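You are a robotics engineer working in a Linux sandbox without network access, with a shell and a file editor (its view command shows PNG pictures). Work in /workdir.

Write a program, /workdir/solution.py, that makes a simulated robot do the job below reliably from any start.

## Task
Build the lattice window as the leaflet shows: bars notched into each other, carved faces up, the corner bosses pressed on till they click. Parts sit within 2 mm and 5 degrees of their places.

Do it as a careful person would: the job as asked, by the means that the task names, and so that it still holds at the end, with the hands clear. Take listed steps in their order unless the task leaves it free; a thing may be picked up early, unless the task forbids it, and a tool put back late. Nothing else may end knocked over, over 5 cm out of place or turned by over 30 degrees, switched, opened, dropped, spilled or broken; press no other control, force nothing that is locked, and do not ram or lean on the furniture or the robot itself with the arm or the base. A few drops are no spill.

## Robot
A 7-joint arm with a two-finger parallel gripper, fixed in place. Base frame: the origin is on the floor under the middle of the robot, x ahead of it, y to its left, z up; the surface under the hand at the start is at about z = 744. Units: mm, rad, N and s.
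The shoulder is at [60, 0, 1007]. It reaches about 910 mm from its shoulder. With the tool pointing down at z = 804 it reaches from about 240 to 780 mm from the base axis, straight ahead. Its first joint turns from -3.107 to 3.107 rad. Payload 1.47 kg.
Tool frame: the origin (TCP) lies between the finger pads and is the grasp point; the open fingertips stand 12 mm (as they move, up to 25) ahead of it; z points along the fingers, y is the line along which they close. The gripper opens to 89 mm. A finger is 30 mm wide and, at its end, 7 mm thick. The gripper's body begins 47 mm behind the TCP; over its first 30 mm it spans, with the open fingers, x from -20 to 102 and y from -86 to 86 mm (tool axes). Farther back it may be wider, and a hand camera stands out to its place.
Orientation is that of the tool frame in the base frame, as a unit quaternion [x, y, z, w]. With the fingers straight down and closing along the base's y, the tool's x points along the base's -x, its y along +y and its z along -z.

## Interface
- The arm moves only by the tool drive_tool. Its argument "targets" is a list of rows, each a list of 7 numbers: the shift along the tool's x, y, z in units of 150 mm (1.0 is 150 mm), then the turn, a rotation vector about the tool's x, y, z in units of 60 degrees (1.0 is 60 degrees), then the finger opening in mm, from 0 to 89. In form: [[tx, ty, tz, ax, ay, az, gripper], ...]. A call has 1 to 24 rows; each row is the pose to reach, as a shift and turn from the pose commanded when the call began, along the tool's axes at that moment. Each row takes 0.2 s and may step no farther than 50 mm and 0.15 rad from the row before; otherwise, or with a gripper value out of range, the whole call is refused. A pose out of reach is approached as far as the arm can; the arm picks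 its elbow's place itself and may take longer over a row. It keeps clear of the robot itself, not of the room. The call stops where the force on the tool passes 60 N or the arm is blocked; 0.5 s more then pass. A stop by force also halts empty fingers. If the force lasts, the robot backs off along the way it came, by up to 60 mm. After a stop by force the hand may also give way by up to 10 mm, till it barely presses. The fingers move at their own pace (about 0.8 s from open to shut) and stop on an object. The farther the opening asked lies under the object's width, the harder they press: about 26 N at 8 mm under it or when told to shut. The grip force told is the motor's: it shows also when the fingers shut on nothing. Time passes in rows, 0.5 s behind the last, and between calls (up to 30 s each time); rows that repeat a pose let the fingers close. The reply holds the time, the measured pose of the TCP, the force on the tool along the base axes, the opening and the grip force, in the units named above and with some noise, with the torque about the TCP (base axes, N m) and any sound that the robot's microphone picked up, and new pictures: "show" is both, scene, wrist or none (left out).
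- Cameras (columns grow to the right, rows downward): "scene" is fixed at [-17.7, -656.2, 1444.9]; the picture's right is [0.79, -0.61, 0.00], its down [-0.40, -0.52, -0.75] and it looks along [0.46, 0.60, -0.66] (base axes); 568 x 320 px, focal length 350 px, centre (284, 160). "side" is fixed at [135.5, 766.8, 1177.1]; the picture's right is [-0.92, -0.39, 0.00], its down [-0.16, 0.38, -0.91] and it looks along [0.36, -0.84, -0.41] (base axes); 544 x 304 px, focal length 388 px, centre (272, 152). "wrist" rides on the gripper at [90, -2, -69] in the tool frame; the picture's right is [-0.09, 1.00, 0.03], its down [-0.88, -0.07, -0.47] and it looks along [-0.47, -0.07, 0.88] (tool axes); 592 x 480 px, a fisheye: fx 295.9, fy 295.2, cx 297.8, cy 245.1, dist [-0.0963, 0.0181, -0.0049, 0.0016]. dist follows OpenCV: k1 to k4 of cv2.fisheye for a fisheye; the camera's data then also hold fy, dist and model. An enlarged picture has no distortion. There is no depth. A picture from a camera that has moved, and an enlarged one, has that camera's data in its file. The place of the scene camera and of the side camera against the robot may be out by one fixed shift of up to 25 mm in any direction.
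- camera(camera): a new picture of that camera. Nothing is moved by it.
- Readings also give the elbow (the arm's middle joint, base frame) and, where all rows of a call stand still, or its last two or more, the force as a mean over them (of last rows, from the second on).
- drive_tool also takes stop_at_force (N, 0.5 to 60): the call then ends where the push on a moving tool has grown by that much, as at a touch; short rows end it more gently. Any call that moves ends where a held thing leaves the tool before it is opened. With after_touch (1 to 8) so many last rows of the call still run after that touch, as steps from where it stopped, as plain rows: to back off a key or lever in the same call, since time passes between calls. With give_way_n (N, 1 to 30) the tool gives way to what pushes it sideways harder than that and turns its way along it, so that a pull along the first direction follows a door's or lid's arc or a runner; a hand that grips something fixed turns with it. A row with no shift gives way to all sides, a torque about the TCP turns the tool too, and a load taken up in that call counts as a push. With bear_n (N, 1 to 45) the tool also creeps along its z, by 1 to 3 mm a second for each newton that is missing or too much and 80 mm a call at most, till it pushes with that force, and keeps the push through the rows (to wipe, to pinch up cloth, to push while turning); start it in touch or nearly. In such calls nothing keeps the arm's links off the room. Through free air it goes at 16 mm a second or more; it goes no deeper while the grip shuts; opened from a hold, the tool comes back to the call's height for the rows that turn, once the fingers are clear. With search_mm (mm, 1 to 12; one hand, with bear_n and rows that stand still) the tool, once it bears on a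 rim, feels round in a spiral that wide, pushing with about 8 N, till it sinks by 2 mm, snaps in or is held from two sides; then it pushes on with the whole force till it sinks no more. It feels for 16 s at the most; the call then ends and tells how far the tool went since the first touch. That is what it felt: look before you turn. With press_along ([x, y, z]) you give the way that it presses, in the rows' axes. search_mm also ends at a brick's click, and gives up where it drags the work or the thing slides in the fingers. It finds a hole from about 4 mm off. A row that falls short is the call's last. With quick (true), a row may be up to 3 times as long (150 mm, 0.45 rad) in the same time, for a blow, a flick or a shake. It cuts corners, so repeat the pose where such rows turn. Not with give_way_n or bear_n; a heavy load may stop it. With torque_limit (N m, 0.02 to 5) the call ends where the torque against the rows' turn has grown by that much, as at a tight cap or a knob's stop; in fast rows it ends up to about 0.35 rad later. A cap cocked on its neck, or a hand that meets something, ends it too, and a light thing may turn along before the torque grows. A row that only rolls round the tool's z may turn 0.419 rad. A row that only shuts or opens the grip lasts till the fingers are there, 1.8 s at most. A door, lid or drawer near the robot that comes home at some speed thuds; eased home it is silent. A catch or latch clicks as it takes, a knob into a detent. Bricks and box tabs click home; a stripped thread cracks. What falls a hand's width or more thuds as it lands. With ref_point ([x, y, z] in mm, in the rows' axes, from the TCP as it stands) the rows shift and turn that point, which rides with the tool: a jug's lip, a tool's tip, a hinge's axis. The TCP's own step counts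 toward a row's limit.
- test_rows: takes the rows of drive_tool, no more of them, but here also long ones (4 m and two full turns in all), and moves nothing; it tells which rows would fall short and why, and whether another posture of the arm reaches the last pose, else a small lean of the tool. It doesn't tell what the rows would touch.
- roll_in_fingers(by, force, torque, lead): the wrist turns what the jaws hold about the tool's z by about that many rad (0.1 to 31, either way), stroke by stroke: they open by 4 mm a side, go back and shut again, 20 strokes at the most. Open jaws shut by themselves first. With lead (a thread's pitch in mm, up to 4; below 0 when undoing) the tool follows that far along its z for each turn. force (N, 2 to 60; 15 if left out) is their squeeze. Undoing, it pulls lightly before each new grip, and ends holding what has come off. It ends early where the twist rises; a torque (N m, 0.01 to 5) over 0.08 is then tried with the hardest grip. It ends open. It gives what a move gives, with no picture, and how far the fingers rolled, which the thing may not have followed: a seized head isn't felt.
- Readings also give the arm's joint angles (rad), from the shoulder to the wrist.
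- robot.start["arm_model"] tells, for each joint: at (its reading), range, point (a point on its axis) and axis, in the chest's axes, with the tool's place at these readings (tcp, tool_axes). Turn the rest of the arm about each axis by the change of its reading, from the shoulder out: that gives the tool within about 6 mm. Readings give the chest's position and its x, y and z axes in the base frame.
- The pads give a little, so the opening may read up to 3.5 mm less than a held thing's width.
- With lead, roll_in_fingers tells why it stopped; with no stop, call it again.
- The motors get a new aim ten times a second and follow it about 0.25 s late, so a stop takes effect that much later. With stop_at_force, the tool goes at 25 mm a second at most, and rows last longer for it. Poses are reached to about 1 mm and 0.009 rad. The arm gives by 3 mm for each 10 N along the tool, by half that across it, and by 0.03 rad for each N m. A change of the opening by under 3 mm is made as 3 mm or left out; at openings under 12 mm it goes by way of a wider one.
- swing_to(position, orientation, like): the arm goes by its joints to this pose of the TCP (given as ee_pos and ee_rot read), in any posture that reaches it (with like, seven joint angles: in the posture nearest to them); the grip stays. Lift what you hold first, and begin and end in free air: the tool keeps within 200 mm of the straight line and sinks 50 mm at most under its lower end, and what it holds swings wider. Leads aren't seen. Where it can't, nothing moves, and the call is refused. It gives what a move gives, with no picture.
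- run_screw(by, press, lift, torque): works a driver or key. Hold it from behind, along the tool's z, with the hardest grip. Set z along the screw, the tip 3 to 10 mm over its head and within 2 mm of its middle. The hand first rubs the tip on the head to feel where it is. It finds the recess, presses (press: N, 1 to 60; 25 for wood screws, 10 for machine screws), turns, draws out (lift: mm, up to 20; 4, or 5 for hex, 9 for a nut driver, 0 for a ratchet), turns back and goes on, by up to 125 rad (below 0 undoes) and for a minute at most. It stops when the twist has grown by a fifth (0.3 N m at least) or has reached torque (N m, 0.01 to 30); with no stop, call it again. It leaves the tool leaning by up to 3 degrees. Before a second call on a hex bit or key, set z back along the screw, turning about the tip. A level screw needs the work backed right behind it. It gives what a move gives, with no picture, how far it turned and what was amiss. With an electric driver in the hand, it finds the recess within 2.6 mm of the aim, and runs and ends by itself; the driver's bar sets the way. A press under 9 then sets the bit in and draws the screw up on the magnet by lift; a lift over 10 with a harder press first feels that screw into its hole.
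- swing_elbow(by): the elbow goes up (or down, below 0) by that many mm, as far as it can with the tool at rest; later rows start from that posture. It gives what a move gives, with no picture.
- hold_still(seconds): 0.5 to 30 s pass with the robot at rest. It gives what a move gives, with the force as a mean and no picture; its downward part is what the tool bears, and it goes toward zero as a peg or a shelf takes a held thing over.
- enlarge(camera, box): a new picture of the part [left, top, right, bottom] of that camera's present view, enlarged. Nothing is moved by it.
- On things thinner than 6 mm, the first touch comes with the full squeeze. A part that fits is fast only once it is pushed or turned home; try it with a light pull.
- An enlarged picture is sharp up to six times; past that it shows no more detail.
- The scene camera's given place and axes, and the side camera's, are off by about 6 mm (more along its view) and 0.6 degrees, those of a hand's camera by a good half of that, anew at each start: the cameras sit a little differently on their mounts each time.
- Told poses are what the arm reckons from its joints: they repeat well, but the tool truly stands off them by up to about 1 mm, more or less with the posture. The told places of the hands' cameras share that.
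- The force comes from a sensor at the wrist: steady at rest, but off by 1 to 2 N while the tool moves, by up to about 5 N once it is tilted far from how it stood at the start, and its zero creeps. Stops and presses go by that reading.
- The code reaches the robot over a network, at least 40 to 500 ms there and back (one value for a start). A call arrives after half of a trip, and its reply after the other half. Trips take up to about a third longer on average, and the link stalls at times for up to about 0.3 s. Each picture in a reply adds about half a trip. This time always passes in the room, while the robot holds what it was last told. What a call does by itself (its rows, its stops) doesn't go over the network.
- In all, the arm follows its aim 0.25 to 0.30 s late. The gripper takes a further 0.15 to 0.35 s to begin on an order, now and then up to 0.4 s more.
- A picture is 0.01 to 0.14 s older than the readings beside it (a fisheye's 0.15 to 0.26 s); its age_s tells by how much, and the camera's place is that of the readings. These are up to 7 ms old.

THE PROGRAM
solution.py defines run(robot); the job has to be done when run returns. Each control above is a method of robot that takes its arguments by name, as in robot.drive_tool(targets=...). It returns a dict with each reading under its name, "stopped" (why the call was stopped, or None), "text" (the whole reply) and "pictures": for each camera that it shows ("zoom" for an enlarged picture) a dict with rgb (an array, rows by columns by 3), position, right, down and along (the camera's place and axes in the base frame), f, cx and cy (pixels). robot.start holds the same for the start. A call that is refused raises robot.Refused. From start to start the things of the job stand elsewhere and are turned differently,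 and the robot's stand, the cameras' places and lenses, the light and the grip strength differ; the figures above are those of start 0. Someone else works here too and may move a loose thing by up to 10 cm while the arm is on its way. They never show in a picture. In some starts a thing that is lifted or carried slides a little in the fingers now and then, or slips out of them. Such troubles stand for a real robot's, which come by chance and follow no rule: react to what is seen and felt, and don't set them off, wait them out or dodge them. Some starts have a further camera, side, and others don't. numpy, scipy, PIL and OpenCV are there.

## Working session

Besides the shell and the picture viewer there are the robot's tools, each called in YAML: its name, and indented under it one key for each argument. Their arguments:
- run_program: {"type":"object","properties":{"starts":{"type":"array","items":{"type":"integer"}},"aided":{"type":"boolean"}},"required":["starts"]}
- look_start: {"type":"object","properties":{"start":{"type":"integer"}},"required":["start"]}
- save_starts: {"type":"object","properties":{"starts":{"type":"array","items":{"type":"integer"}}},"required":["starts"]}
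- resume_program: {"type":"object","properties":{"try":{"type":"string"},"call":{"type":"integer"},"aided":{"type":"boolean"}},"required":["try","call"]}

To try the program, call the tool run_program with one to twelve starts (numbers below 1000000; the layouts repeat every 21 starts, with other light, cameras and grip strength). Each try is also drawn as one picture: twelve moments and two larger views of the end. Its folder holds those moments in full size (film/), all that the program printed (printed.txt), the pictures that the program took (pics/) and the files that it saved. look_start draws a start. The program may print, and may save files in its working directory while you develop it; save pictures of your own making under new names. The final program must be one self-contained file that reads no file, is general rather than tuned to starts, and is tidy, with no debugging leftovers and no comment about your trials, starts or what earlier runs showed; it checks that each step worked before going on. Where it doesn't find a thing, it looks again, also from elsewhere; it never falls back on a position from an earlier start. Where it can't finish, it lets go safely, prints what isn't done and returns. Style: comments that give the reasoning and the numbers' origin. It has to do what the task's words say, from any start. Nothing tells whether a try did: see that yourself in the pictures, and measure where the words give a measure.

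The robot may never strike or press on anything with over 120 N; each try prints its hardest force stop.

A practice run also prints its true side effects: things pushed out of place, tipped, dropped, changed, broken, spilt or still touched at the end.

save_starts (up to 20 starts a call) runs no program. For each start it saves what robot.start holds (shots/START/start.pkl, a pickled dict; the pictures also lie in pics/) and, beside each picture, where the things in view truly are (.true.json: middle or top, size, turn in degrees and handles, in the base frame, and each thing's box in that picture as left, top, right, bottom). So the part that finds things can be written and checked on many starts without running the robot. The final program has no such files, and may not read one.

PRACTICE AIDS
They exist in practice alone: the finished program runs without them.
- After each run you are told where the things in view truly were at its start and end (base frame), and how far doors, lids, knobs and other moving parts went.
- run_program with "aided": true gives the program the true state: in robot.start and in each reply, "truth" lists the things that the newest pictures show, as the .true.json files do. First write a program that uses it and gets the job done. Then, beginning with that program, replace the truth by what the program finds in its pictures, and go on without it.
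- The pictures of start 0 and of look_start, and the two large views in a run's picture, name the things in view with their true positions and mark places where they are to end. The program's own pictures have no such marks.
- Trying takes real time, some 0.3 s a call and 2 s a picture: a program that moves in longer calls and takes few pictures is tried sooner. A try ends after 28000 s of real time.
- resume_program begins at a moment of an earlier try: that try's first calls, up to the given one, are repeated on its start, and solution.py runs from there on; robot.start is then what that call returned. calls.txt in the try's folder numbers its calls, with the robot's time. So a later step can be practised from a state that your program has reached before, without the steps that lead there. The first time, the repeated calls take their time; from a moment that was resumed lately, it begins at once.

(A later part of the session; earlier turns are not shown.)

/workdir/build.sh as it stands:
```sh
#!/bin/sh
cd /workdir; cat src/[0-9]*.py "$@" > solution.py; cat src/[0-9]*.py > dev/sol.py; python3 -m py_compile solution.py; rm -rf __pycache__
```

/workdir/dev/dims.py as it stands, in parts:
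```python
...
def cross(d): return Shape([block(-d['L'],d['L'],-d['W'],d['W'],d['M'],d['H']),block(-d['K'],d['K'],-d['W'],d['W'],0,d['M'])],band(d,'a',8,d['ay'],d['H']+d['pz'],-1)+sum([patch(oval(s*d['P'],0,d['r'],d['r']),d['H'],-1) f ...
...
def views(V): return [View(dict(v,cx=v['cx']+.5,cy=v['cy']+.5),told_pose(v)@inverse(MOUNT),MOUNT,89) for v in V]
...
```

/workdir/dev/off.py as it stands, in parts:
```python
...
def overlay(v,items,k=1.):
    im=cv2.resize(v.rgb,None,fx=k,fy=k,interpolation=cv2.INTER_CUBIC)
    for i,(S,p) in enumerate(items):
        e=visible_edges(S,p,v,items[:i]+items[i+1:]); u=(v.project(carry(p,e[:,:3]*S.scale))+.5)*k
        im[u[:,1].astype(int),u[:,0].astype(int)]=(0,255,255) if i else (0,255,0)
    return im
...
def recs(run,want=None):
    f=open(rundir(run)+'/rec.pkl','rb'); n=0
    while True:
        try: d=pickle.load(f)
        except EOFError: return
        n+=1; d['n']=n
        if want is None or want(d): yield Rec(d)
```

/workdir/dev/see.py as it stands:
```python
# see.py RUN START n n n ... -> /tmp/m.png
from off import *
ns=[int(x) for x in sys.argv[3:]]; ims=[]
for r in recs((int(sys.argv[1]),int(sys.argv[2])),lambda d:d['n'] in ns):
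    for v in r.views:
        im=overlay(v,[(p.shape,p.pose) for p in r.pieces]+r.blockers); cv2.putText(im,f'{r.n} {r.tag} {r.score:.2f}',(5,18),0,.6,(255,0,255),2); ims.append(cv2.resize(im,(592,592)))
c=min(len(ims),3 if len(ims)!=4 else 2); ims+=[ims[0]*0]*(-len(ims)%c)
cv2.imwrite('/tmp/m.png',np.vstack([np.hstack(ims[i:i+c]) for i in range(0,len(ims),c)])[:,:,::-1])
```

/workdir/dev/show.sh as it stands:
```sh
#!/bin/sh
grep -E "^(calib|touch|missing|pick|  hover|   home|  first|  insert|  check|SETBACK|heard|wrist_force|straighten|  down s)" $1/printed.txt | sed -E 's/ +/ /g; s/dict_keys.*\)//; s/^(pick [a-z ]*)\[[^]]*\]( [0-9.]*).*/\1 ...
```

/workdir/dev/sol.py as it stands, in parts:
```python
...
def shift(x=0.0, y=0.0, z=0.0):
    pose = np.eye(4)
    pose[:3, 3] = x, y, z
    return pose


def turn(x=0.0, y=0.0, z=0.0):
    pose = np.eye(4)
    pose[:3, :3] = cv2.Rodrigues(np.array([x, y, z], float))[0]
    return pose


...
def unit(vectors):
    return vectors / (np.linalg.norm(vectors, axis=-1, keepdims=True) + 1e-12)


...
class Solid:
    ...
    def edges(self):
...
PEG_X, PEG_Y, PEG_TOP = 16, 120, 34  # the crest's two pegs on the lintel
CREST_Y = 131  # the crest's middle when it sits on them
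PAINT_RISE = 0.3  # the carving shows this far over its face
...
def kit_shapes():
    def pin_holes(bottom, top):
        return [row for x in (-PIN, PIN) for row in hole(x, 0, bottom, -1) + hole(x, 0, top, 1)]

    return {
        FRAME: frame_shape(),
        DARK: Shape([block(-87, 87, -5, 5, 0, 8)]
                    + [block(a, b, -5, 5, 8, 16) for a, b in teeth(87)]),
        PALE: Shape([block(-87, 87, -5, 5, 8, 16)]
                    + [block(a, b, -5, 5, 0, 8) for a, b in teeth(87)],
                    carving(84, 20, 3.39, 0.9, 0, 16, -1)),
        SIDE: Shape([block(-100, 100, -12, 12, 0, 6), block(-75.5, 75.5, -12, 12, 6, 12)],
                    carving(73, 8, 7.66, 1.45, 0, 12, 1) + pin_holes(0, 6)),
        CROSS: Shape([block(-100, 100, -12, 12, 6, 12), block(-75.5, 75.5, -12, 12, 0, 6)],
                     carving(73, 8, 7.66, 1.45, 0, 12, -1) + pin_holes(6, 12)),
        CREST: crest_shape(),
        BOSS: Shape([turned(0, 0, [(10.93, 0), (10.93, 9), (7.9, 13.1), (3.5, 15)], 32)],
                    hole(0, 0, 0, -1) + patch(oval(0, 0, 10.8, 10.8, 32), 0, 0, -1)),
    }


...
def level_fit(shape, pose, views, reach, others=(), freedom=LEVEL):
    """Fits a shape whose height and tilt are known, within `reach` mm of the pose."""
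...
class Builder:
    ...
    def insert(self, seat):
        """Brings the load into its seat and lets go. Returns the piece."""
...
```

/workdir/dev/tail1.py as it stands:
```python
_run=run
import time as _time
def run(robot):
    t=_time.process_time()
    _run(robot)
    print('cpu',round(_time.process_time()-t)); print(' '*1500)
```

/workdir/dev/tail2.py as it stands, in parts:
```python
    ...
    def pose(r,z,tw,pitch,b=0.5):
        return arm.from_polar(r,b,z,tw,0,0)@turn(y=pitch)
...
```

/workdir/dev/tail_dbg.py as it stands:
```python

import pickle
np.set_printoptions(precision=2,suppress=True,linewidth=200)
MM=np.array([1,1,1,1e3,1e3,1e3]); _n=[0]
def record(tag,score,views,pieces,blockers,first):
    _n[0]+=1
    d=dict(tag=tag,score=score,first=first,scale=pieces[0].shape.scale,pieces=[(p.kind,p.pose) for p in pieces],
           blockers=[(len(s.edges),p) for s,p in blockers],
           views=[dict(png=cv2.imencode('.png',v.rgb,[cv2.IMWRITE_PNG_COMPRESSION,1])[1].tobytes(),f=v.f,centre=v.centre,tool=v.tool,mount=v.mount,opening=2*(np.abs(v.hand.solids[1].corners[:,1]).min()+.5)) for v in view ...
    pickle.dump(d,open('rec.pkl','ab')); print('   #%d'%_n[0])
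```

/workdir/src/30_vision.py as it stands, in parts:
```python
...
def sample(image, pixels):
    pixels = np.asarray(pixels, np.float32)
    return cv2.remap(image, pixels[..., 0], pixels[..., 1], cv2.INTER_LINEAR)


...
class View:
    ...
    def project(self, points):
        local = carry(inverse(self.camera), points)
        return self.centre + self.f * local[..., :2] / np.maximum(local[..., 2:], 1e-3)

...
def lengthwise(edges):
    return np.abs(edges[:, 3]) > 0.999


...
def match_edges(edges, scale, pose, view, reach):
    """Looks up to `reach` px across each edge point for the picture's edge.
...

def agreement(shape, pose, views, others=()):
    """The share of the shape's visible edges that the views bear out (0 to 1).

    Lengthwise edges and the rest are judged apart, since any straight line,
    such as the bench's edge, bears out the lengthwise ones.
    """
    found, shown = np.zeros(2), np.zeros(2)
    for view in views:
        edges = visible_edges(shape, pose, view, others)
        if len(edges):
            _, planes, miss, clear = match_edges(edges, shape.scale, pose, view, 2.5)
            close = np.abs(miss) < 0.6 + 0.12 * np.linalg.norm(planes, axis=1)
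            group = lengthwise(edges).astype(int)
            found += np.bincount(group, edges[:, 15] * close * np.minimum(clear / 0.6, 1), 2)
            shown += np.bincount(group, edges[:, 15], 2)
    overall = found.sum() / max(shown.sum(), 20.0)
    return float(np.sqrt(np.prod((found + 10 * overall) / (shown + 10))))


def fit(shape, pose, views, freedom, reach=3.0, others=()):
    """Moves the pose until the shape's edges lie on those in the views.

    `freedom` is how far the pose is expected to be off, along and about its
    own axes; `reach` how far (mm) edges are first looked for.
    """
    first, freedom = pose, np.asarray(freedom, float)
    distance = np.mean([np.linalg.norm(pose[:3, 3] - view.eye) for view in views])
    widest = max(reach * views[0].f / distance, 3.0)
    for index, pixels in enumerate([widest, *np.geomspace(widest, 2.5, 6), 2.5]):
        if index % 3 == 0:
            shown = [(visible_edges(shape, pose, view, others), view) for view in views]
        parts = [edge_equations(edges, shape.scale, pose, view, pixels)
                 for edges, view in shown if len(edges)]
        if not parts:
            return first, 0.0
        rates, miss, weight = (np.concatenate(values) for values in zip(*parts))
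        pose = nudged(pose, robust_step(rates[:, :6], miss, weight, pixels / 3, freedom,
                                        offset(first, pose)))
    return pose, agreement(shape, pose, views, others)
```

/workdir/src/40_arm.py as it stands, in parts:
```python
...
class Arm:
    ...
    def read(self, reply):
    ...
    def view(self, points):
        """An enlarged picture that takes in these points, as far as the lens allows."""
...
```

```bash
cd /workdir && for s in 13 8; do grep -E "heard|touch|pressed" runs/014_start$s/printed.txt | sed -E 's/ +/ /g' | tr '\n' '|'; echo; done; grep -h elbow runs/014_*/printed.txt | sed -E 's/ +/ /g' | head -12; grep -c elbow runs/014_*/printed.txt; cd dev; python3 see.py 14 8 109 128 142 183 134 216; cp /tmp/m.png /tmp/m1.png;  python3 see.py 14 13 123 158 111 71 73 107
```

```text
touch 0.24 [ 0.3 -0.6 0.1]| touch 1.93| heard snap [ 0.9 -1.1 4.1]| pressed 0.43 [-3.8 -0.7 13. ] [-0.3 -0.4]| heard snap [ 1.1 -0.5 0.5]| touch 1.08| pressed 0.68 [-3.3 2.1 15.3] [ 0.3 -0.2]| heard snap [ 1.7 1. -1.1]| touch 1.09| pressed 0.99 [-4.2 -0.2 12.8] [ 0.1 -0.1]| heard snap [ 1.1 -0.5 0.3]| touch 1.65| pressed 0.95 [-3. -0.2 14.1] [0.4 0.3]|
touch -0.05 [0.2 0.2 0.3]| touch 1.86| heard snap [-2.6 0.2 6.2]| pressed 0.66 [-4.2 -1.4 12.7] [-0.1 -0.2]| touch 1.9| heard snap [-2.1 0.3 7.5]| pressed 0.6 [-4.8 1.1 14. ] [0.1 0.4]| heard snap [ 0. 0.2 -0.6]| touch 1.31| pressed 0.51 [-4.5 0.8 14.7] [0.3 0.1]| heard snap [-0.3 -0.1 -0.4]| touch 0.6| pressed 0.4 [-3.4 -1.8 15.4] [0. 0.]|
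 elbow [ 0.41 0.31 -0.52] [ 0.41 0.31 -0.52] [192.1, 27.9, 1271.9] [192.1, 27.9, 1271.9] [-0.29 0.13 -0. ] None
 elbow [ 0.47 0.25 -0.58] [ 0.47 0.25 -0.58] [175.0, 26.0, 1280.0] [175.0, 26.0, 1280.0] [ 0.09 -0.11 -0. ] None
 elbow [ 0.57 0.19 -0.54] [ 0.57 0.19 -0.54] [158.9, 31.0, 1285.9] [158.9, 31.0, 1285.9] [ 0.4 -0.04 0. ] None
 elbow [-0.11 0.47 -0.65] [-0.21 0.44 -0.52] [226.1, -50.1, 1249.0] [217.0, -60.1, 1252.0] [-0.28 0.23 -0. ] None
 elbow [-0.18 0.76 -0.56] [-0.24 0.74 -0.48] [286.0, -70.0, 1187.9] [280.2, -78.0, 1192.0] [ 0.17 0.15 -0.1 ] None
 elbow [-0.86 0.58 0.68] [-0.27 0.46 -0. ] [212.0, -126.1, 1230.0] [232.1, -47.9, 1245.0] [ 0.13 0.29 -0.6 ] None
 elbow [ 0.52 0.53 -0.52] [ 0.35 0.49 -0.33] [235.1, 69.1, 1238.0] [236.0, 46.0, 1243.0] [ 0.31 0.07 -0. ] None
 elbow [ 0.5 0.52 -0.51] [ 0.32 0.48 -0.29] [233.8, 67.0, 1238.9] [236.0, 42.0, 1244.0] [-0.41 -0.06 0.2 ] None
 elbow [-0.58 0.62 0.84] [-0.1 0.45 0.28] [247.0, -76.9, 1225.0] [234.0, -3.1, 1248.0] [-0.03 0.3 -0.4 ] None
 elbow [0.26 0.15 0.65] [0.26 0.15 0.64] [134.0, 51.9, 1291.0] [134.0, 51.9, 1291.0] [-0.31 0.18 -0.1 ] None
 elbow [0.37 0.41 0.57] [0.61 0.36 0.33] [194.9, 83.0, 1258.9] [173.0, 98.9, 1264.2] [-0.21 0.29 -0.5 ] None
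 elbow [0.23 0.16 0.51] [0.23 0.16 0.51] [145.0, 46.2, 1288.9] [144.0, 46.0, 1289.0] [-0.21 0.06 -0.1 ] None
runs/014_start13/printed.txt:8
runs/014_start8/printed.txt:22
```

View /tmp/m1.png

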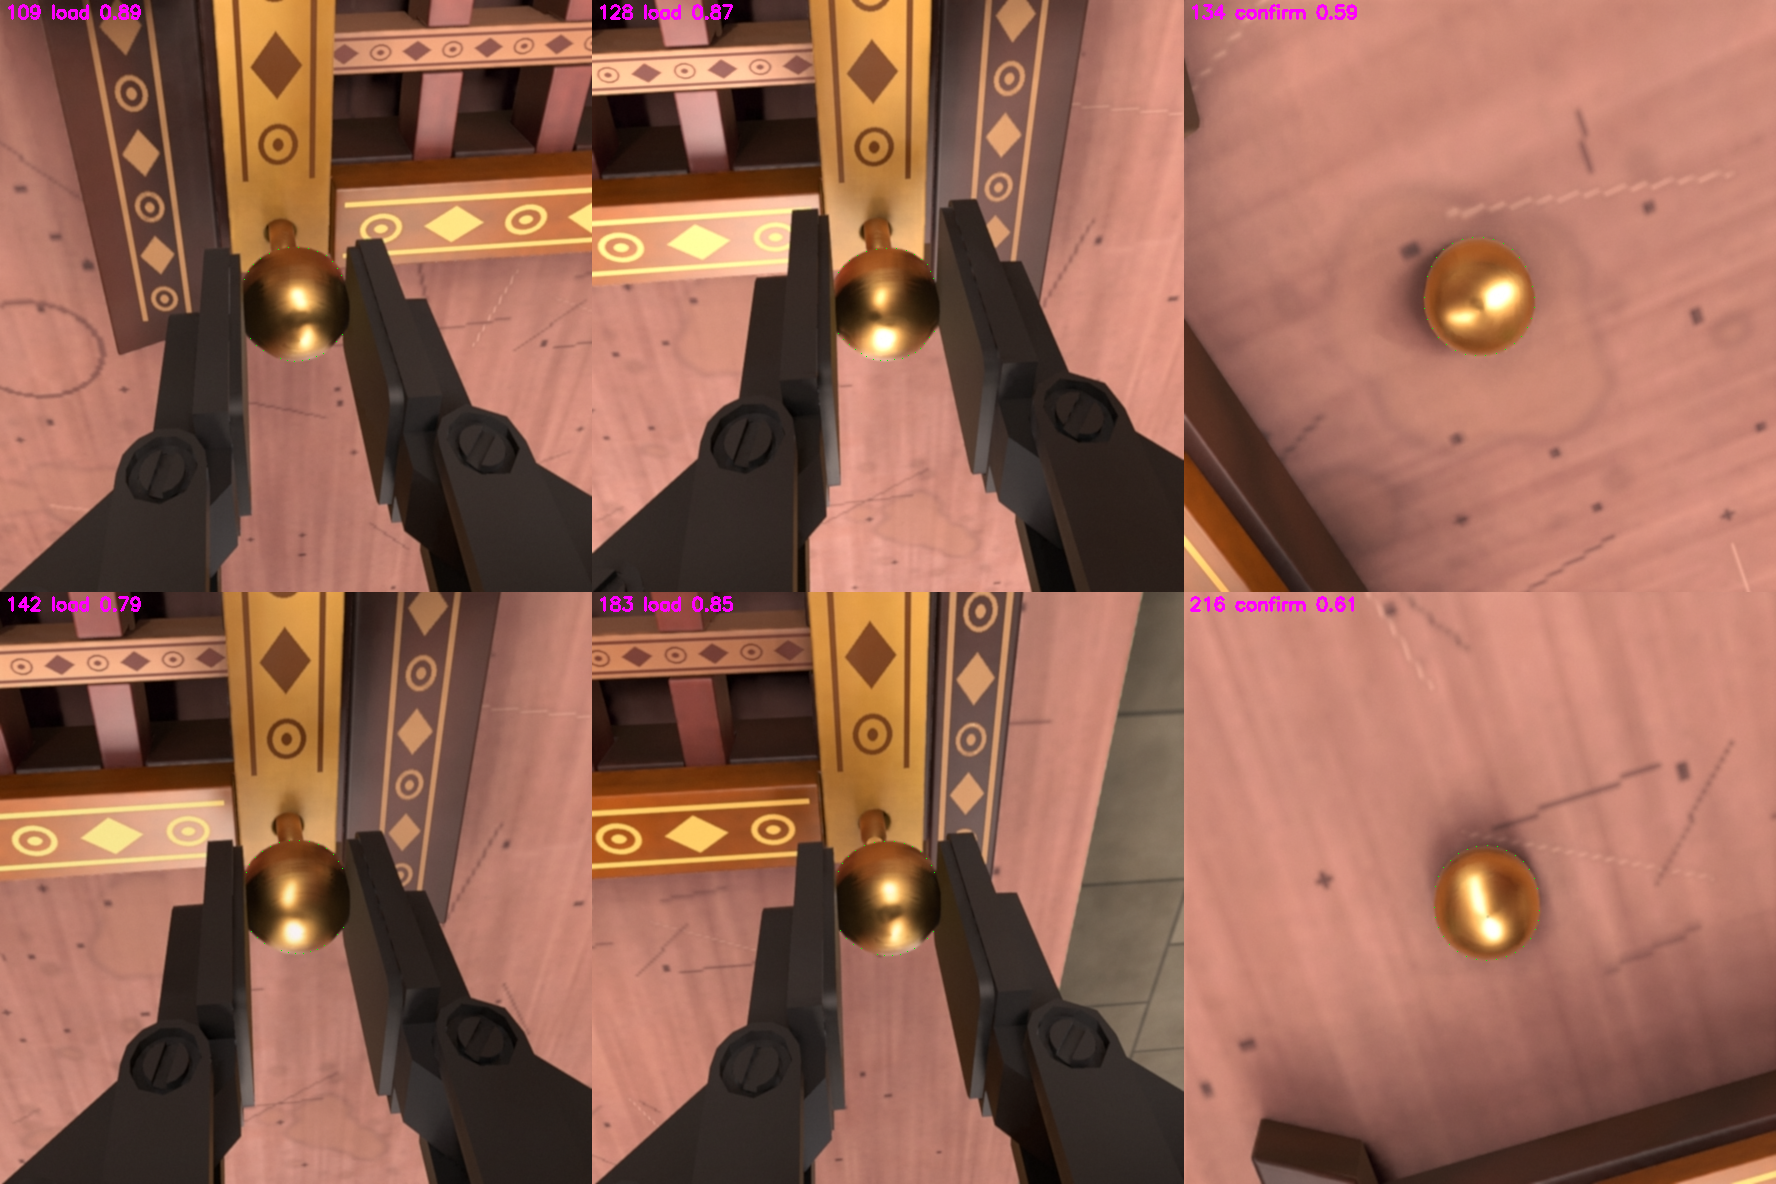

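View /tmp/m.png

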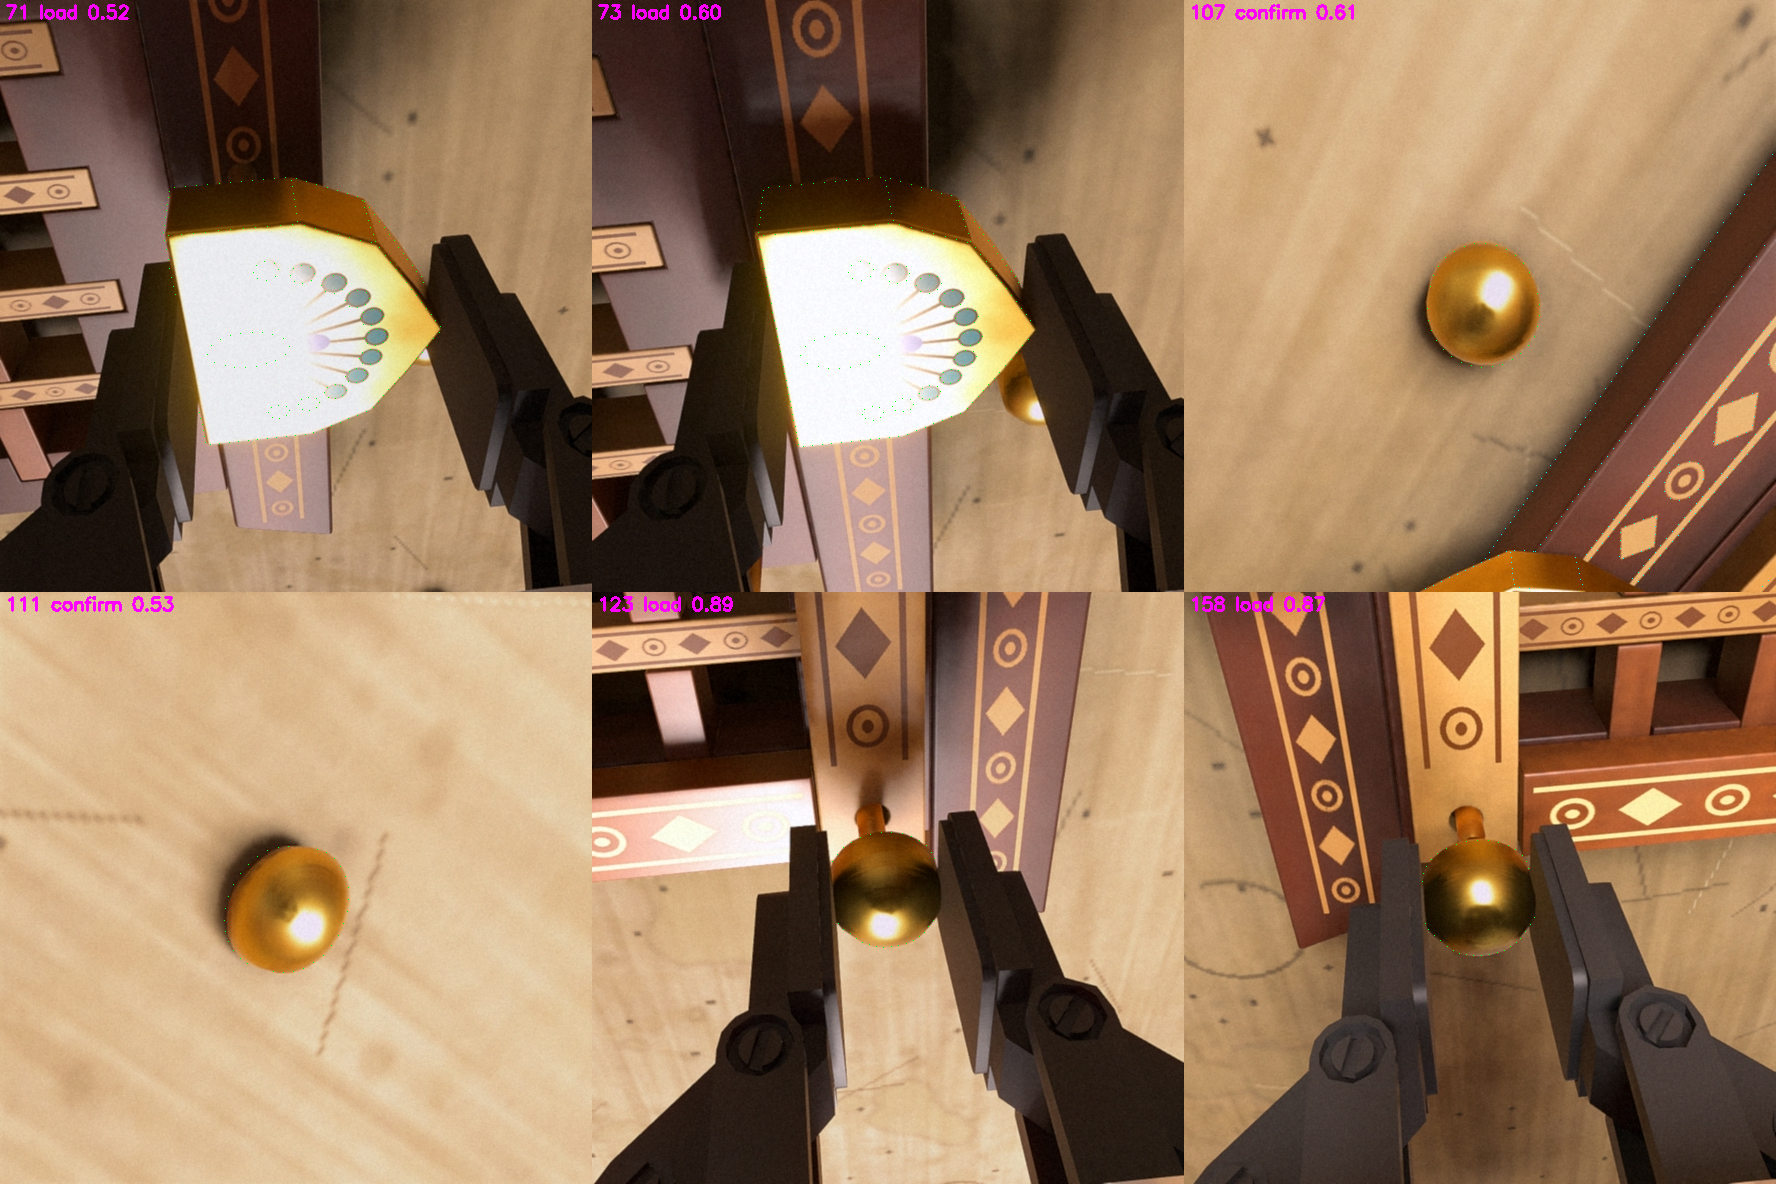

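```bash
cd /workdir/dev && cat > boss.py <<'E'
from off import *
from scipy.optimize import least_squares
R=[r for s in (13,8) for r in recs((14,s),lambda d:d['tag']=='confirm' and d['pieces'][0][0]=='boss')]
data=[]
for r in R:
    v=r.views[0]; S=r.piece.shape; S.scale=r.scale
    bz={1.0727:741.3,1.0322:747.1}[round(r.scale,4)]
    c=v.project(r.piece.middle); rad=11*r.scale*v.f/np.linalg.norm(r.piece.middle-v.eye)
    hull=cv2.convexHull(v.project(r.piece.corners).astype(np.float32))[:,0]
    a=np.linspace(0,2*np.pi,72,endpoint=False); d=np.c_[np.cos(a),np.sin(a)]
    h=hull-c; ha=np.arctan2(h[:,1],h[:,0]); r0=np.interp(a,ha,np.hypot(*h.T),period=2*np.pi)
    t=np.arange(-5,4,.25); P=c+(r0[:,None]+t)[...,None]*d[:,None]
    g=np.linalg.norm(sample(v.slope_u,P)*d[:,:1,None]+sample(v.slope_v,P)*d[:,1:,None],axis=2)
    k=g.argmax(1); ok=(g.max(1)>12)&(k>0)&(k<len(t)-1)
    data.append((v.eye,unit(v.rays(P[np.arange(72),k][ok])),r.piece.pose[:2,3],bz,r.scale))
print(len(data),'elev',np.array([np.degrees(np.arccos(-d[1].mean(0)[2]/np.linalg.norm(d[1].mean(0)))) for d in data]).round())
def prof(p):
    R_,h,H=p[:3]; u=np.linspace(0,np.pi/2,12); return np.r_[[[R_,p[3]]],np.c_[R_*np.cos(u),h+(H-h)*np.sin(u)]]
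def res(x,pf,n):
    pr=pf(x[:n]); out=[]
    for (eye,rays,xy,bz,sc),dxy in zip(data,x[n:].reshape(-1,2)):
        o=np.r_[xy+dxy,bz]; m=o+[0,0,6*sc]-eye; nn=unit(rays*(rays@m)[:,None]-m)
        best=[]
        for al in np.linspace(-.3,.3,13):
            q=nn*np.cos(al)+np.cross(rays,nn)*np.sin(al)
            best.append(q@(eye-o)-sc*(np.hypot(q[:,0],q[:,1])[:,None]*pr[:,0]+q[:,2:]*pr[:,1]).max(1))
        out.append(np.max(best,0))
    return np.concatenate(out)
for name,pf,p0 in (('old',lambda p:np.array([(10.93,0),(10.93,9),(7.9,13.1),(3.5,15)]),[0]),('ell',prof,[10.9,7,15,0.2]),('ell15',lambda p:prof([p[0],p[1],15,0]),[10.9,7]),
   ('poly',lambda p:np.array([(p[0],0),(p[0],p[1]),(p[2],10),(p[3],13),(3.5,14.7),(0,15)]),[10.9,6,10,7.5])):
    s=least_squares(res,np.r_[p0,np.zeros(2*len(data))],args=(pf,len(p0)),loss='cauchy',f_scale=.1,max_nfev=25)
    print(name,s.x[:len(p0)],'mad',np.median(np.abs(s.fun)).round(3),np.median(s.fun).round(3),np.percentile(np.abs(s.fun),85).round(2))
E
python3 boss.py
```

```text
61 elev [14. 23. 15. 14. 15. 15. 23. 14. 15.  3. 15. 14. 14. 13. 15. 15.  3. 14. 15. 14.  4. 24. 17. 16. 16. 16. 17. 19. 14. 15. 15. 15. 15. 15. 14. 15. 15. 14. 15. 15. 14. 15. 16. 15. 16. 15. 16. 16. 15.
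 15. 16. 15. 16. 16. 17. 15. 15. 15. 15. 15. 17.]
old [31.21] mad 0.067 -0.035 0.28
ell [10.97  8.34  9.67  1.19] mad 0.056 -0.003 0.16
ell15 [11.04  6.43] mad 0.066 -0.005 0.2
poly [11.02  7.24  6.61  7.61] mad 0.057 -0.002 0.16
```

```bash
cd /workdir/dev && python3 - <<'E'
s=open('boss.py').read()
s=s.replace("""R=[r for s in (13,8) for r in recs((14,s),lambda d:d['tag']=='confirm' and d['pieces'][0][0]=='boss')]
""","""R=[r for s in (13,8) for r in recs((14,s),lambda d:d['tag'] in('confirm','load') and d['pieces'][0][0]=='boss')]
R=[b for a,b in zip(R,R[1:]) if (b.tag=='load' and a.tag=='confirm') or (b.tag=='confirm' and b.n%3==0)]
""").replace("    c=v.project(r.piece.middle)","    if r.tag=='load': bz=r.first[2,3]\n    c=v.project(r.piece.middle)")
s=s.replace("""('poly',""","""('poly2',lambda p:np.array([(p[0],0),(p[0],p[1]),(p[2],p[3]),(p[4],p[5]),(0,15)]),[11,6,9.5,10.5,5.5,13.8]),('poly',""")
open('boss.py','w').write(s)
E
python3 boss.py; python3 - <<'E'
import sys; sys.path.insert(0,'/workdir/dev')
from off import *
ims=[]
for s,ns in ((13,(111,123,158,156)),(8,(109,134))):
  for r in recs((14,s),lambda d:d['n'] in ns):
    v=r.views[0]; c=v.project(r.piece.middle).astype(int); im=overlay(v,[(r.piece.shape,r.first if r.tag=='load' else r.piece.pose)],3); im=np.where((cv2.dilate(np.uint8((im==(0,255,0)).all(2)),np.ones((3,3)))>0)[...,None],np.uint8([0,255,0]),im); ims.append(im[c[1]*3-220:c[1]*3+220,c[0]*3-220:c[0]*3+220])
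cv2.imwrite('/tmp/m.png',np.vstack([np.hstack(ims[:3]),np.hstack(ims[3:])])[:,:,::-1])
E
```

```text
52 elev [46. 23. 46. 15. 47. 23. 15. 45. 44. 47. 20. 46. 45. 29. 45. 46. 17. 44. 16. 44. 17. 46. 47. 15. 45. 15. 15. 44. 46. 15. 45. 14. 16. 45. 44. 45. 15. 44. 16. 44. 15. 44. 15. 46. 16. 44. 15. 44. 15.
 46. 15. 46.]
old [47.13] mad 0.14 -0.121 0.47
ell [11.03  4.82 14.1  -1.84] mad 0.098 -0.005 0.34
ell15 [10.95  6.74] mad 0.104 -0.007 0.35
poly2 [10.84  8.61  9.27 10.82  7.78 12.88] mad 0.079 -0.007 0.33
poly [10.84  8.57  9.88  7.66] mad 0.078 -0.007 0.32
```

View /tmp/m.png

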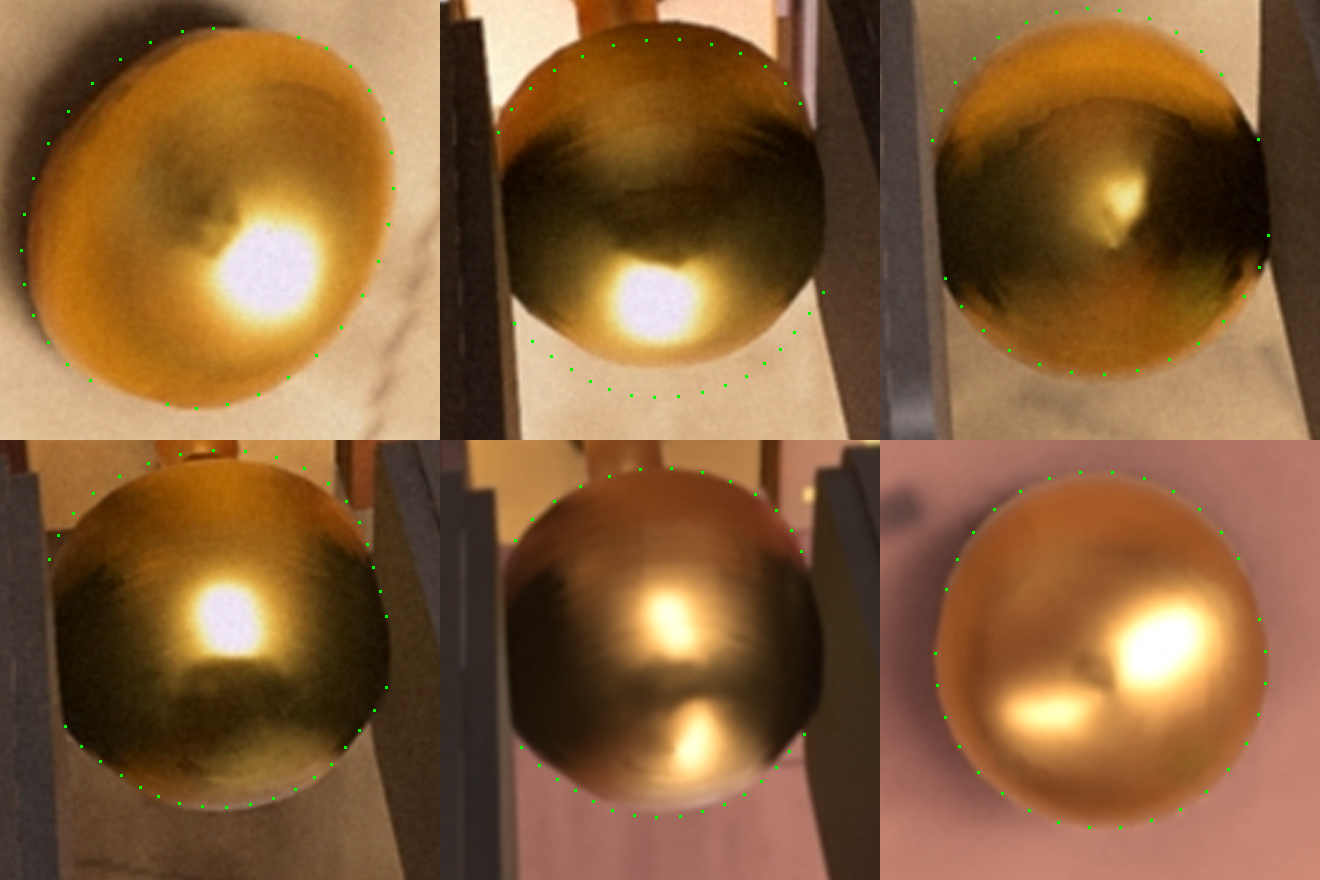

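```bash
cd /workdir && cat > dev/ed.py <<'E'
import glob
def sub(p,a,b,n=1):
    p=glob.glob(f'/workdir/src/{p}*')[0]; s=open(p).read(); assert s.count(a)==n,(p,a,s.count(a)); open(p,'w').write(s.replace(a,b))
def cut(p,a,z,b):
    "replace from a up to (not including) z"
    p=glob.glob(f'/workdir/src/{p}*')[0]; s=open(p).read(); assert s.count(a)==1,(p,a,s.count(a)); i=s.index(a); j=s.index(z,i+len(a)); open(p,'w').write(s[:i]+b+s[j:])
E
cd dev && python3 - <<'E'
from ed import *
sub('20','[(10.93, 0), (10.93, 9), (7.9, 13.1), (3.5, 15)]','[(10.85, 0), (10.85, 8.6), (7.65, 13), (2.5, 15)]')
sub('20','CREST_Y = 131','CREST_Y = 132')
cut('30','''            _, planes, miss, clear = match_edges(edges, shape.scale, pose, view, 2.5)''','''    overall =''','''            reach = finest_reach(pose, view)
            points, _, miss, clear = match_edges(edges, shape.scale, pose, view, reach)
            seen = (np.abs(miss) < 0.38 * reach) * np.minimum(clear / 0.6, 1)
            light = sample(view.light, view.project(points)[None])[0]
            plain = np.where((light > 25) & (light < 230), 1, 0.3)  # glare and gloom hide edges
            group = lengthwise(edges).astype(int)
            found += np.bincount(group, edges[:, 15] * seen, 2)
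            shown += np.bincount(group, edges[:, 15] * np.maximum(seen, plain), 2)
''')
sub('30','''def agreement(''','''def finest_reach(pose, view):
    """How far (px) from its place an edge is still looked for once a fit is done."""
    return max(2.5, 0.8 * view.f / np.linalg.norm(pose[:3, 3] - view.eye))


def agreement(''')
cut('30','''    widest = max(reach''','''        if index % 3''','''    finest = finest_reach(pose, views[0])
    widest = max(reach * views[0].f / distance, 1.2 * finest)
    for index, pixels in enumerate([widest, *np.geomspace(widest, finest, 6), finest]):
''')
E
cd .. && ./build.sh dev/tail_dbg.py dev/tail1.py && cd dev && cat > t7.py <<'E'
from off import *
rng=np.random.default_rng(0); st=collections.defaultdict(list)
for s in (13,8):
  for r in recs((14,s),lambda d:d['tag'] in('frame','confirm','load','inspect') and (d['n']%3==0 or d['score']<.65)):
    p=r.piece; key=r.tag,p.kind.split()[-1]
    st[key+('old',)].append(r.score); st[key+('new',)].append(fit(p.shape,p.pose,r.views,(1,1,.005,.001,.001,.01),1,r.blockers)[1])
    if r.tag in('frame','confirm'):
        a=rng.uniform(0,7); d=rng.uniform(25,70); q=shift(d*np.cos(a),d*np.sin(a))@p.pose@turn(z=rng.normal()*.1)
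        q,sc=level_fit(p.shape,q,r.views,6 if r.tag=='frame' else 4,r.blockers)
        if np.linalg.norm((q-p.pose)[:2,3])>3: st[key+('false',)].append(sc)
for k in sorted(st): print(k,len(st[k]),np.percentile(st[k],[0,10,50,90,100]))
E
python3 t7.py
```

```text
('confirm', 'bar', 'false') 5 [0.04 0.05 0.07 0.13 0.16]
('confirm', 'bar', 'new') 5 [0.66 0.72 0.83 0.97 0.99]
('confirm', 'bar', 'old') 5 [0.64 0.7  0.81 0.98 0.99]
('confirm', 'boss', 'false') 27 [0.   0.01 0.06 0.14 0.22]
('confirm', 'boss', 'new') 27 [0.55 0.72 0.89 1.   1.  ]
('confirm', 'boss', 'old') 27 [0.53 0.59 0.69 0.95 1.  ]
('confirm', 'crest', 'false') 2 [0.06 0.07 0.08 0.1  0.1 ]
('confirm', 'crest', 'new') 2 [0.82 0.83 0.85 0.88 0.88]
('confirm', 'crest', 'old') 2 [0.58 0.6  0.67 0.75 0.77]
('confirm', 'moulding', 'false') 3 [0.05 0.05 0.06 0.09 0.09]
('confirm', 'moulding', 'new') 3 [0.92 0.92 0.94 0.97 0.98]
('confirm', 'moulding', 'old') 3 [0.9  0.9  0.92 0.96 0.97]
('frame', 'frame', 'false') 58 [0.04 0.07 0.12 0.2  0.61]
('frame', 'frame', 'new') 58 [0.61 0.62 0.83 0.93 0.98]
('frame', 'frame', 'old') 58 [0.53 0.54 0.83 0.92 0.99]
('inspect', 'bar', 'new') 4 [0.81 0.83 0.91 0.98 0.99]
('inspect', 'bar', 'old') 4 [0.8  0.82 0.9  0.97 0.99]
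('inspect', 'boss', 'new') 3 [0.64 0.65 0.66 0.72 0.74]
('inspect', 'boss', 'old') 3 [0.69 0.7  0.75 0.77 0.77]
('inspect', 'moulding', 'new') 2 [0.93 0.93 0.95 0.96 0.97]
('inspect', 'moulding', 'old') 2 [0.93 0.94 0.95 0.96 0.97]
('load', 'bar', 'new') 9 [0.77 0.82 0.9  0.94 0.94]
('load', 'bar', 'old') 9 [0.77 0.83 0.9  0.94 0.95]
('load', 'boss', 'new') 24 [0.5  0.57 0.73 0.8  0.94]
('load', 'boss', 'old') 24 [0.74 0.81 0.87 0.93 0.97]
('load', 'crest', 'new') 5 [0.51 0.6  0.85 0.88 0.88]
('load', 'crest', 'old') 5 [0.52 0.55 0.83 0.86 0.87]
('load', 'moulding', 'new') 6 [0.88 0.89 0.91 0.94 0.95]
('load', 'moulding', 'old') 6 [0.93 0.93 0.94 0.96 0.96]
```

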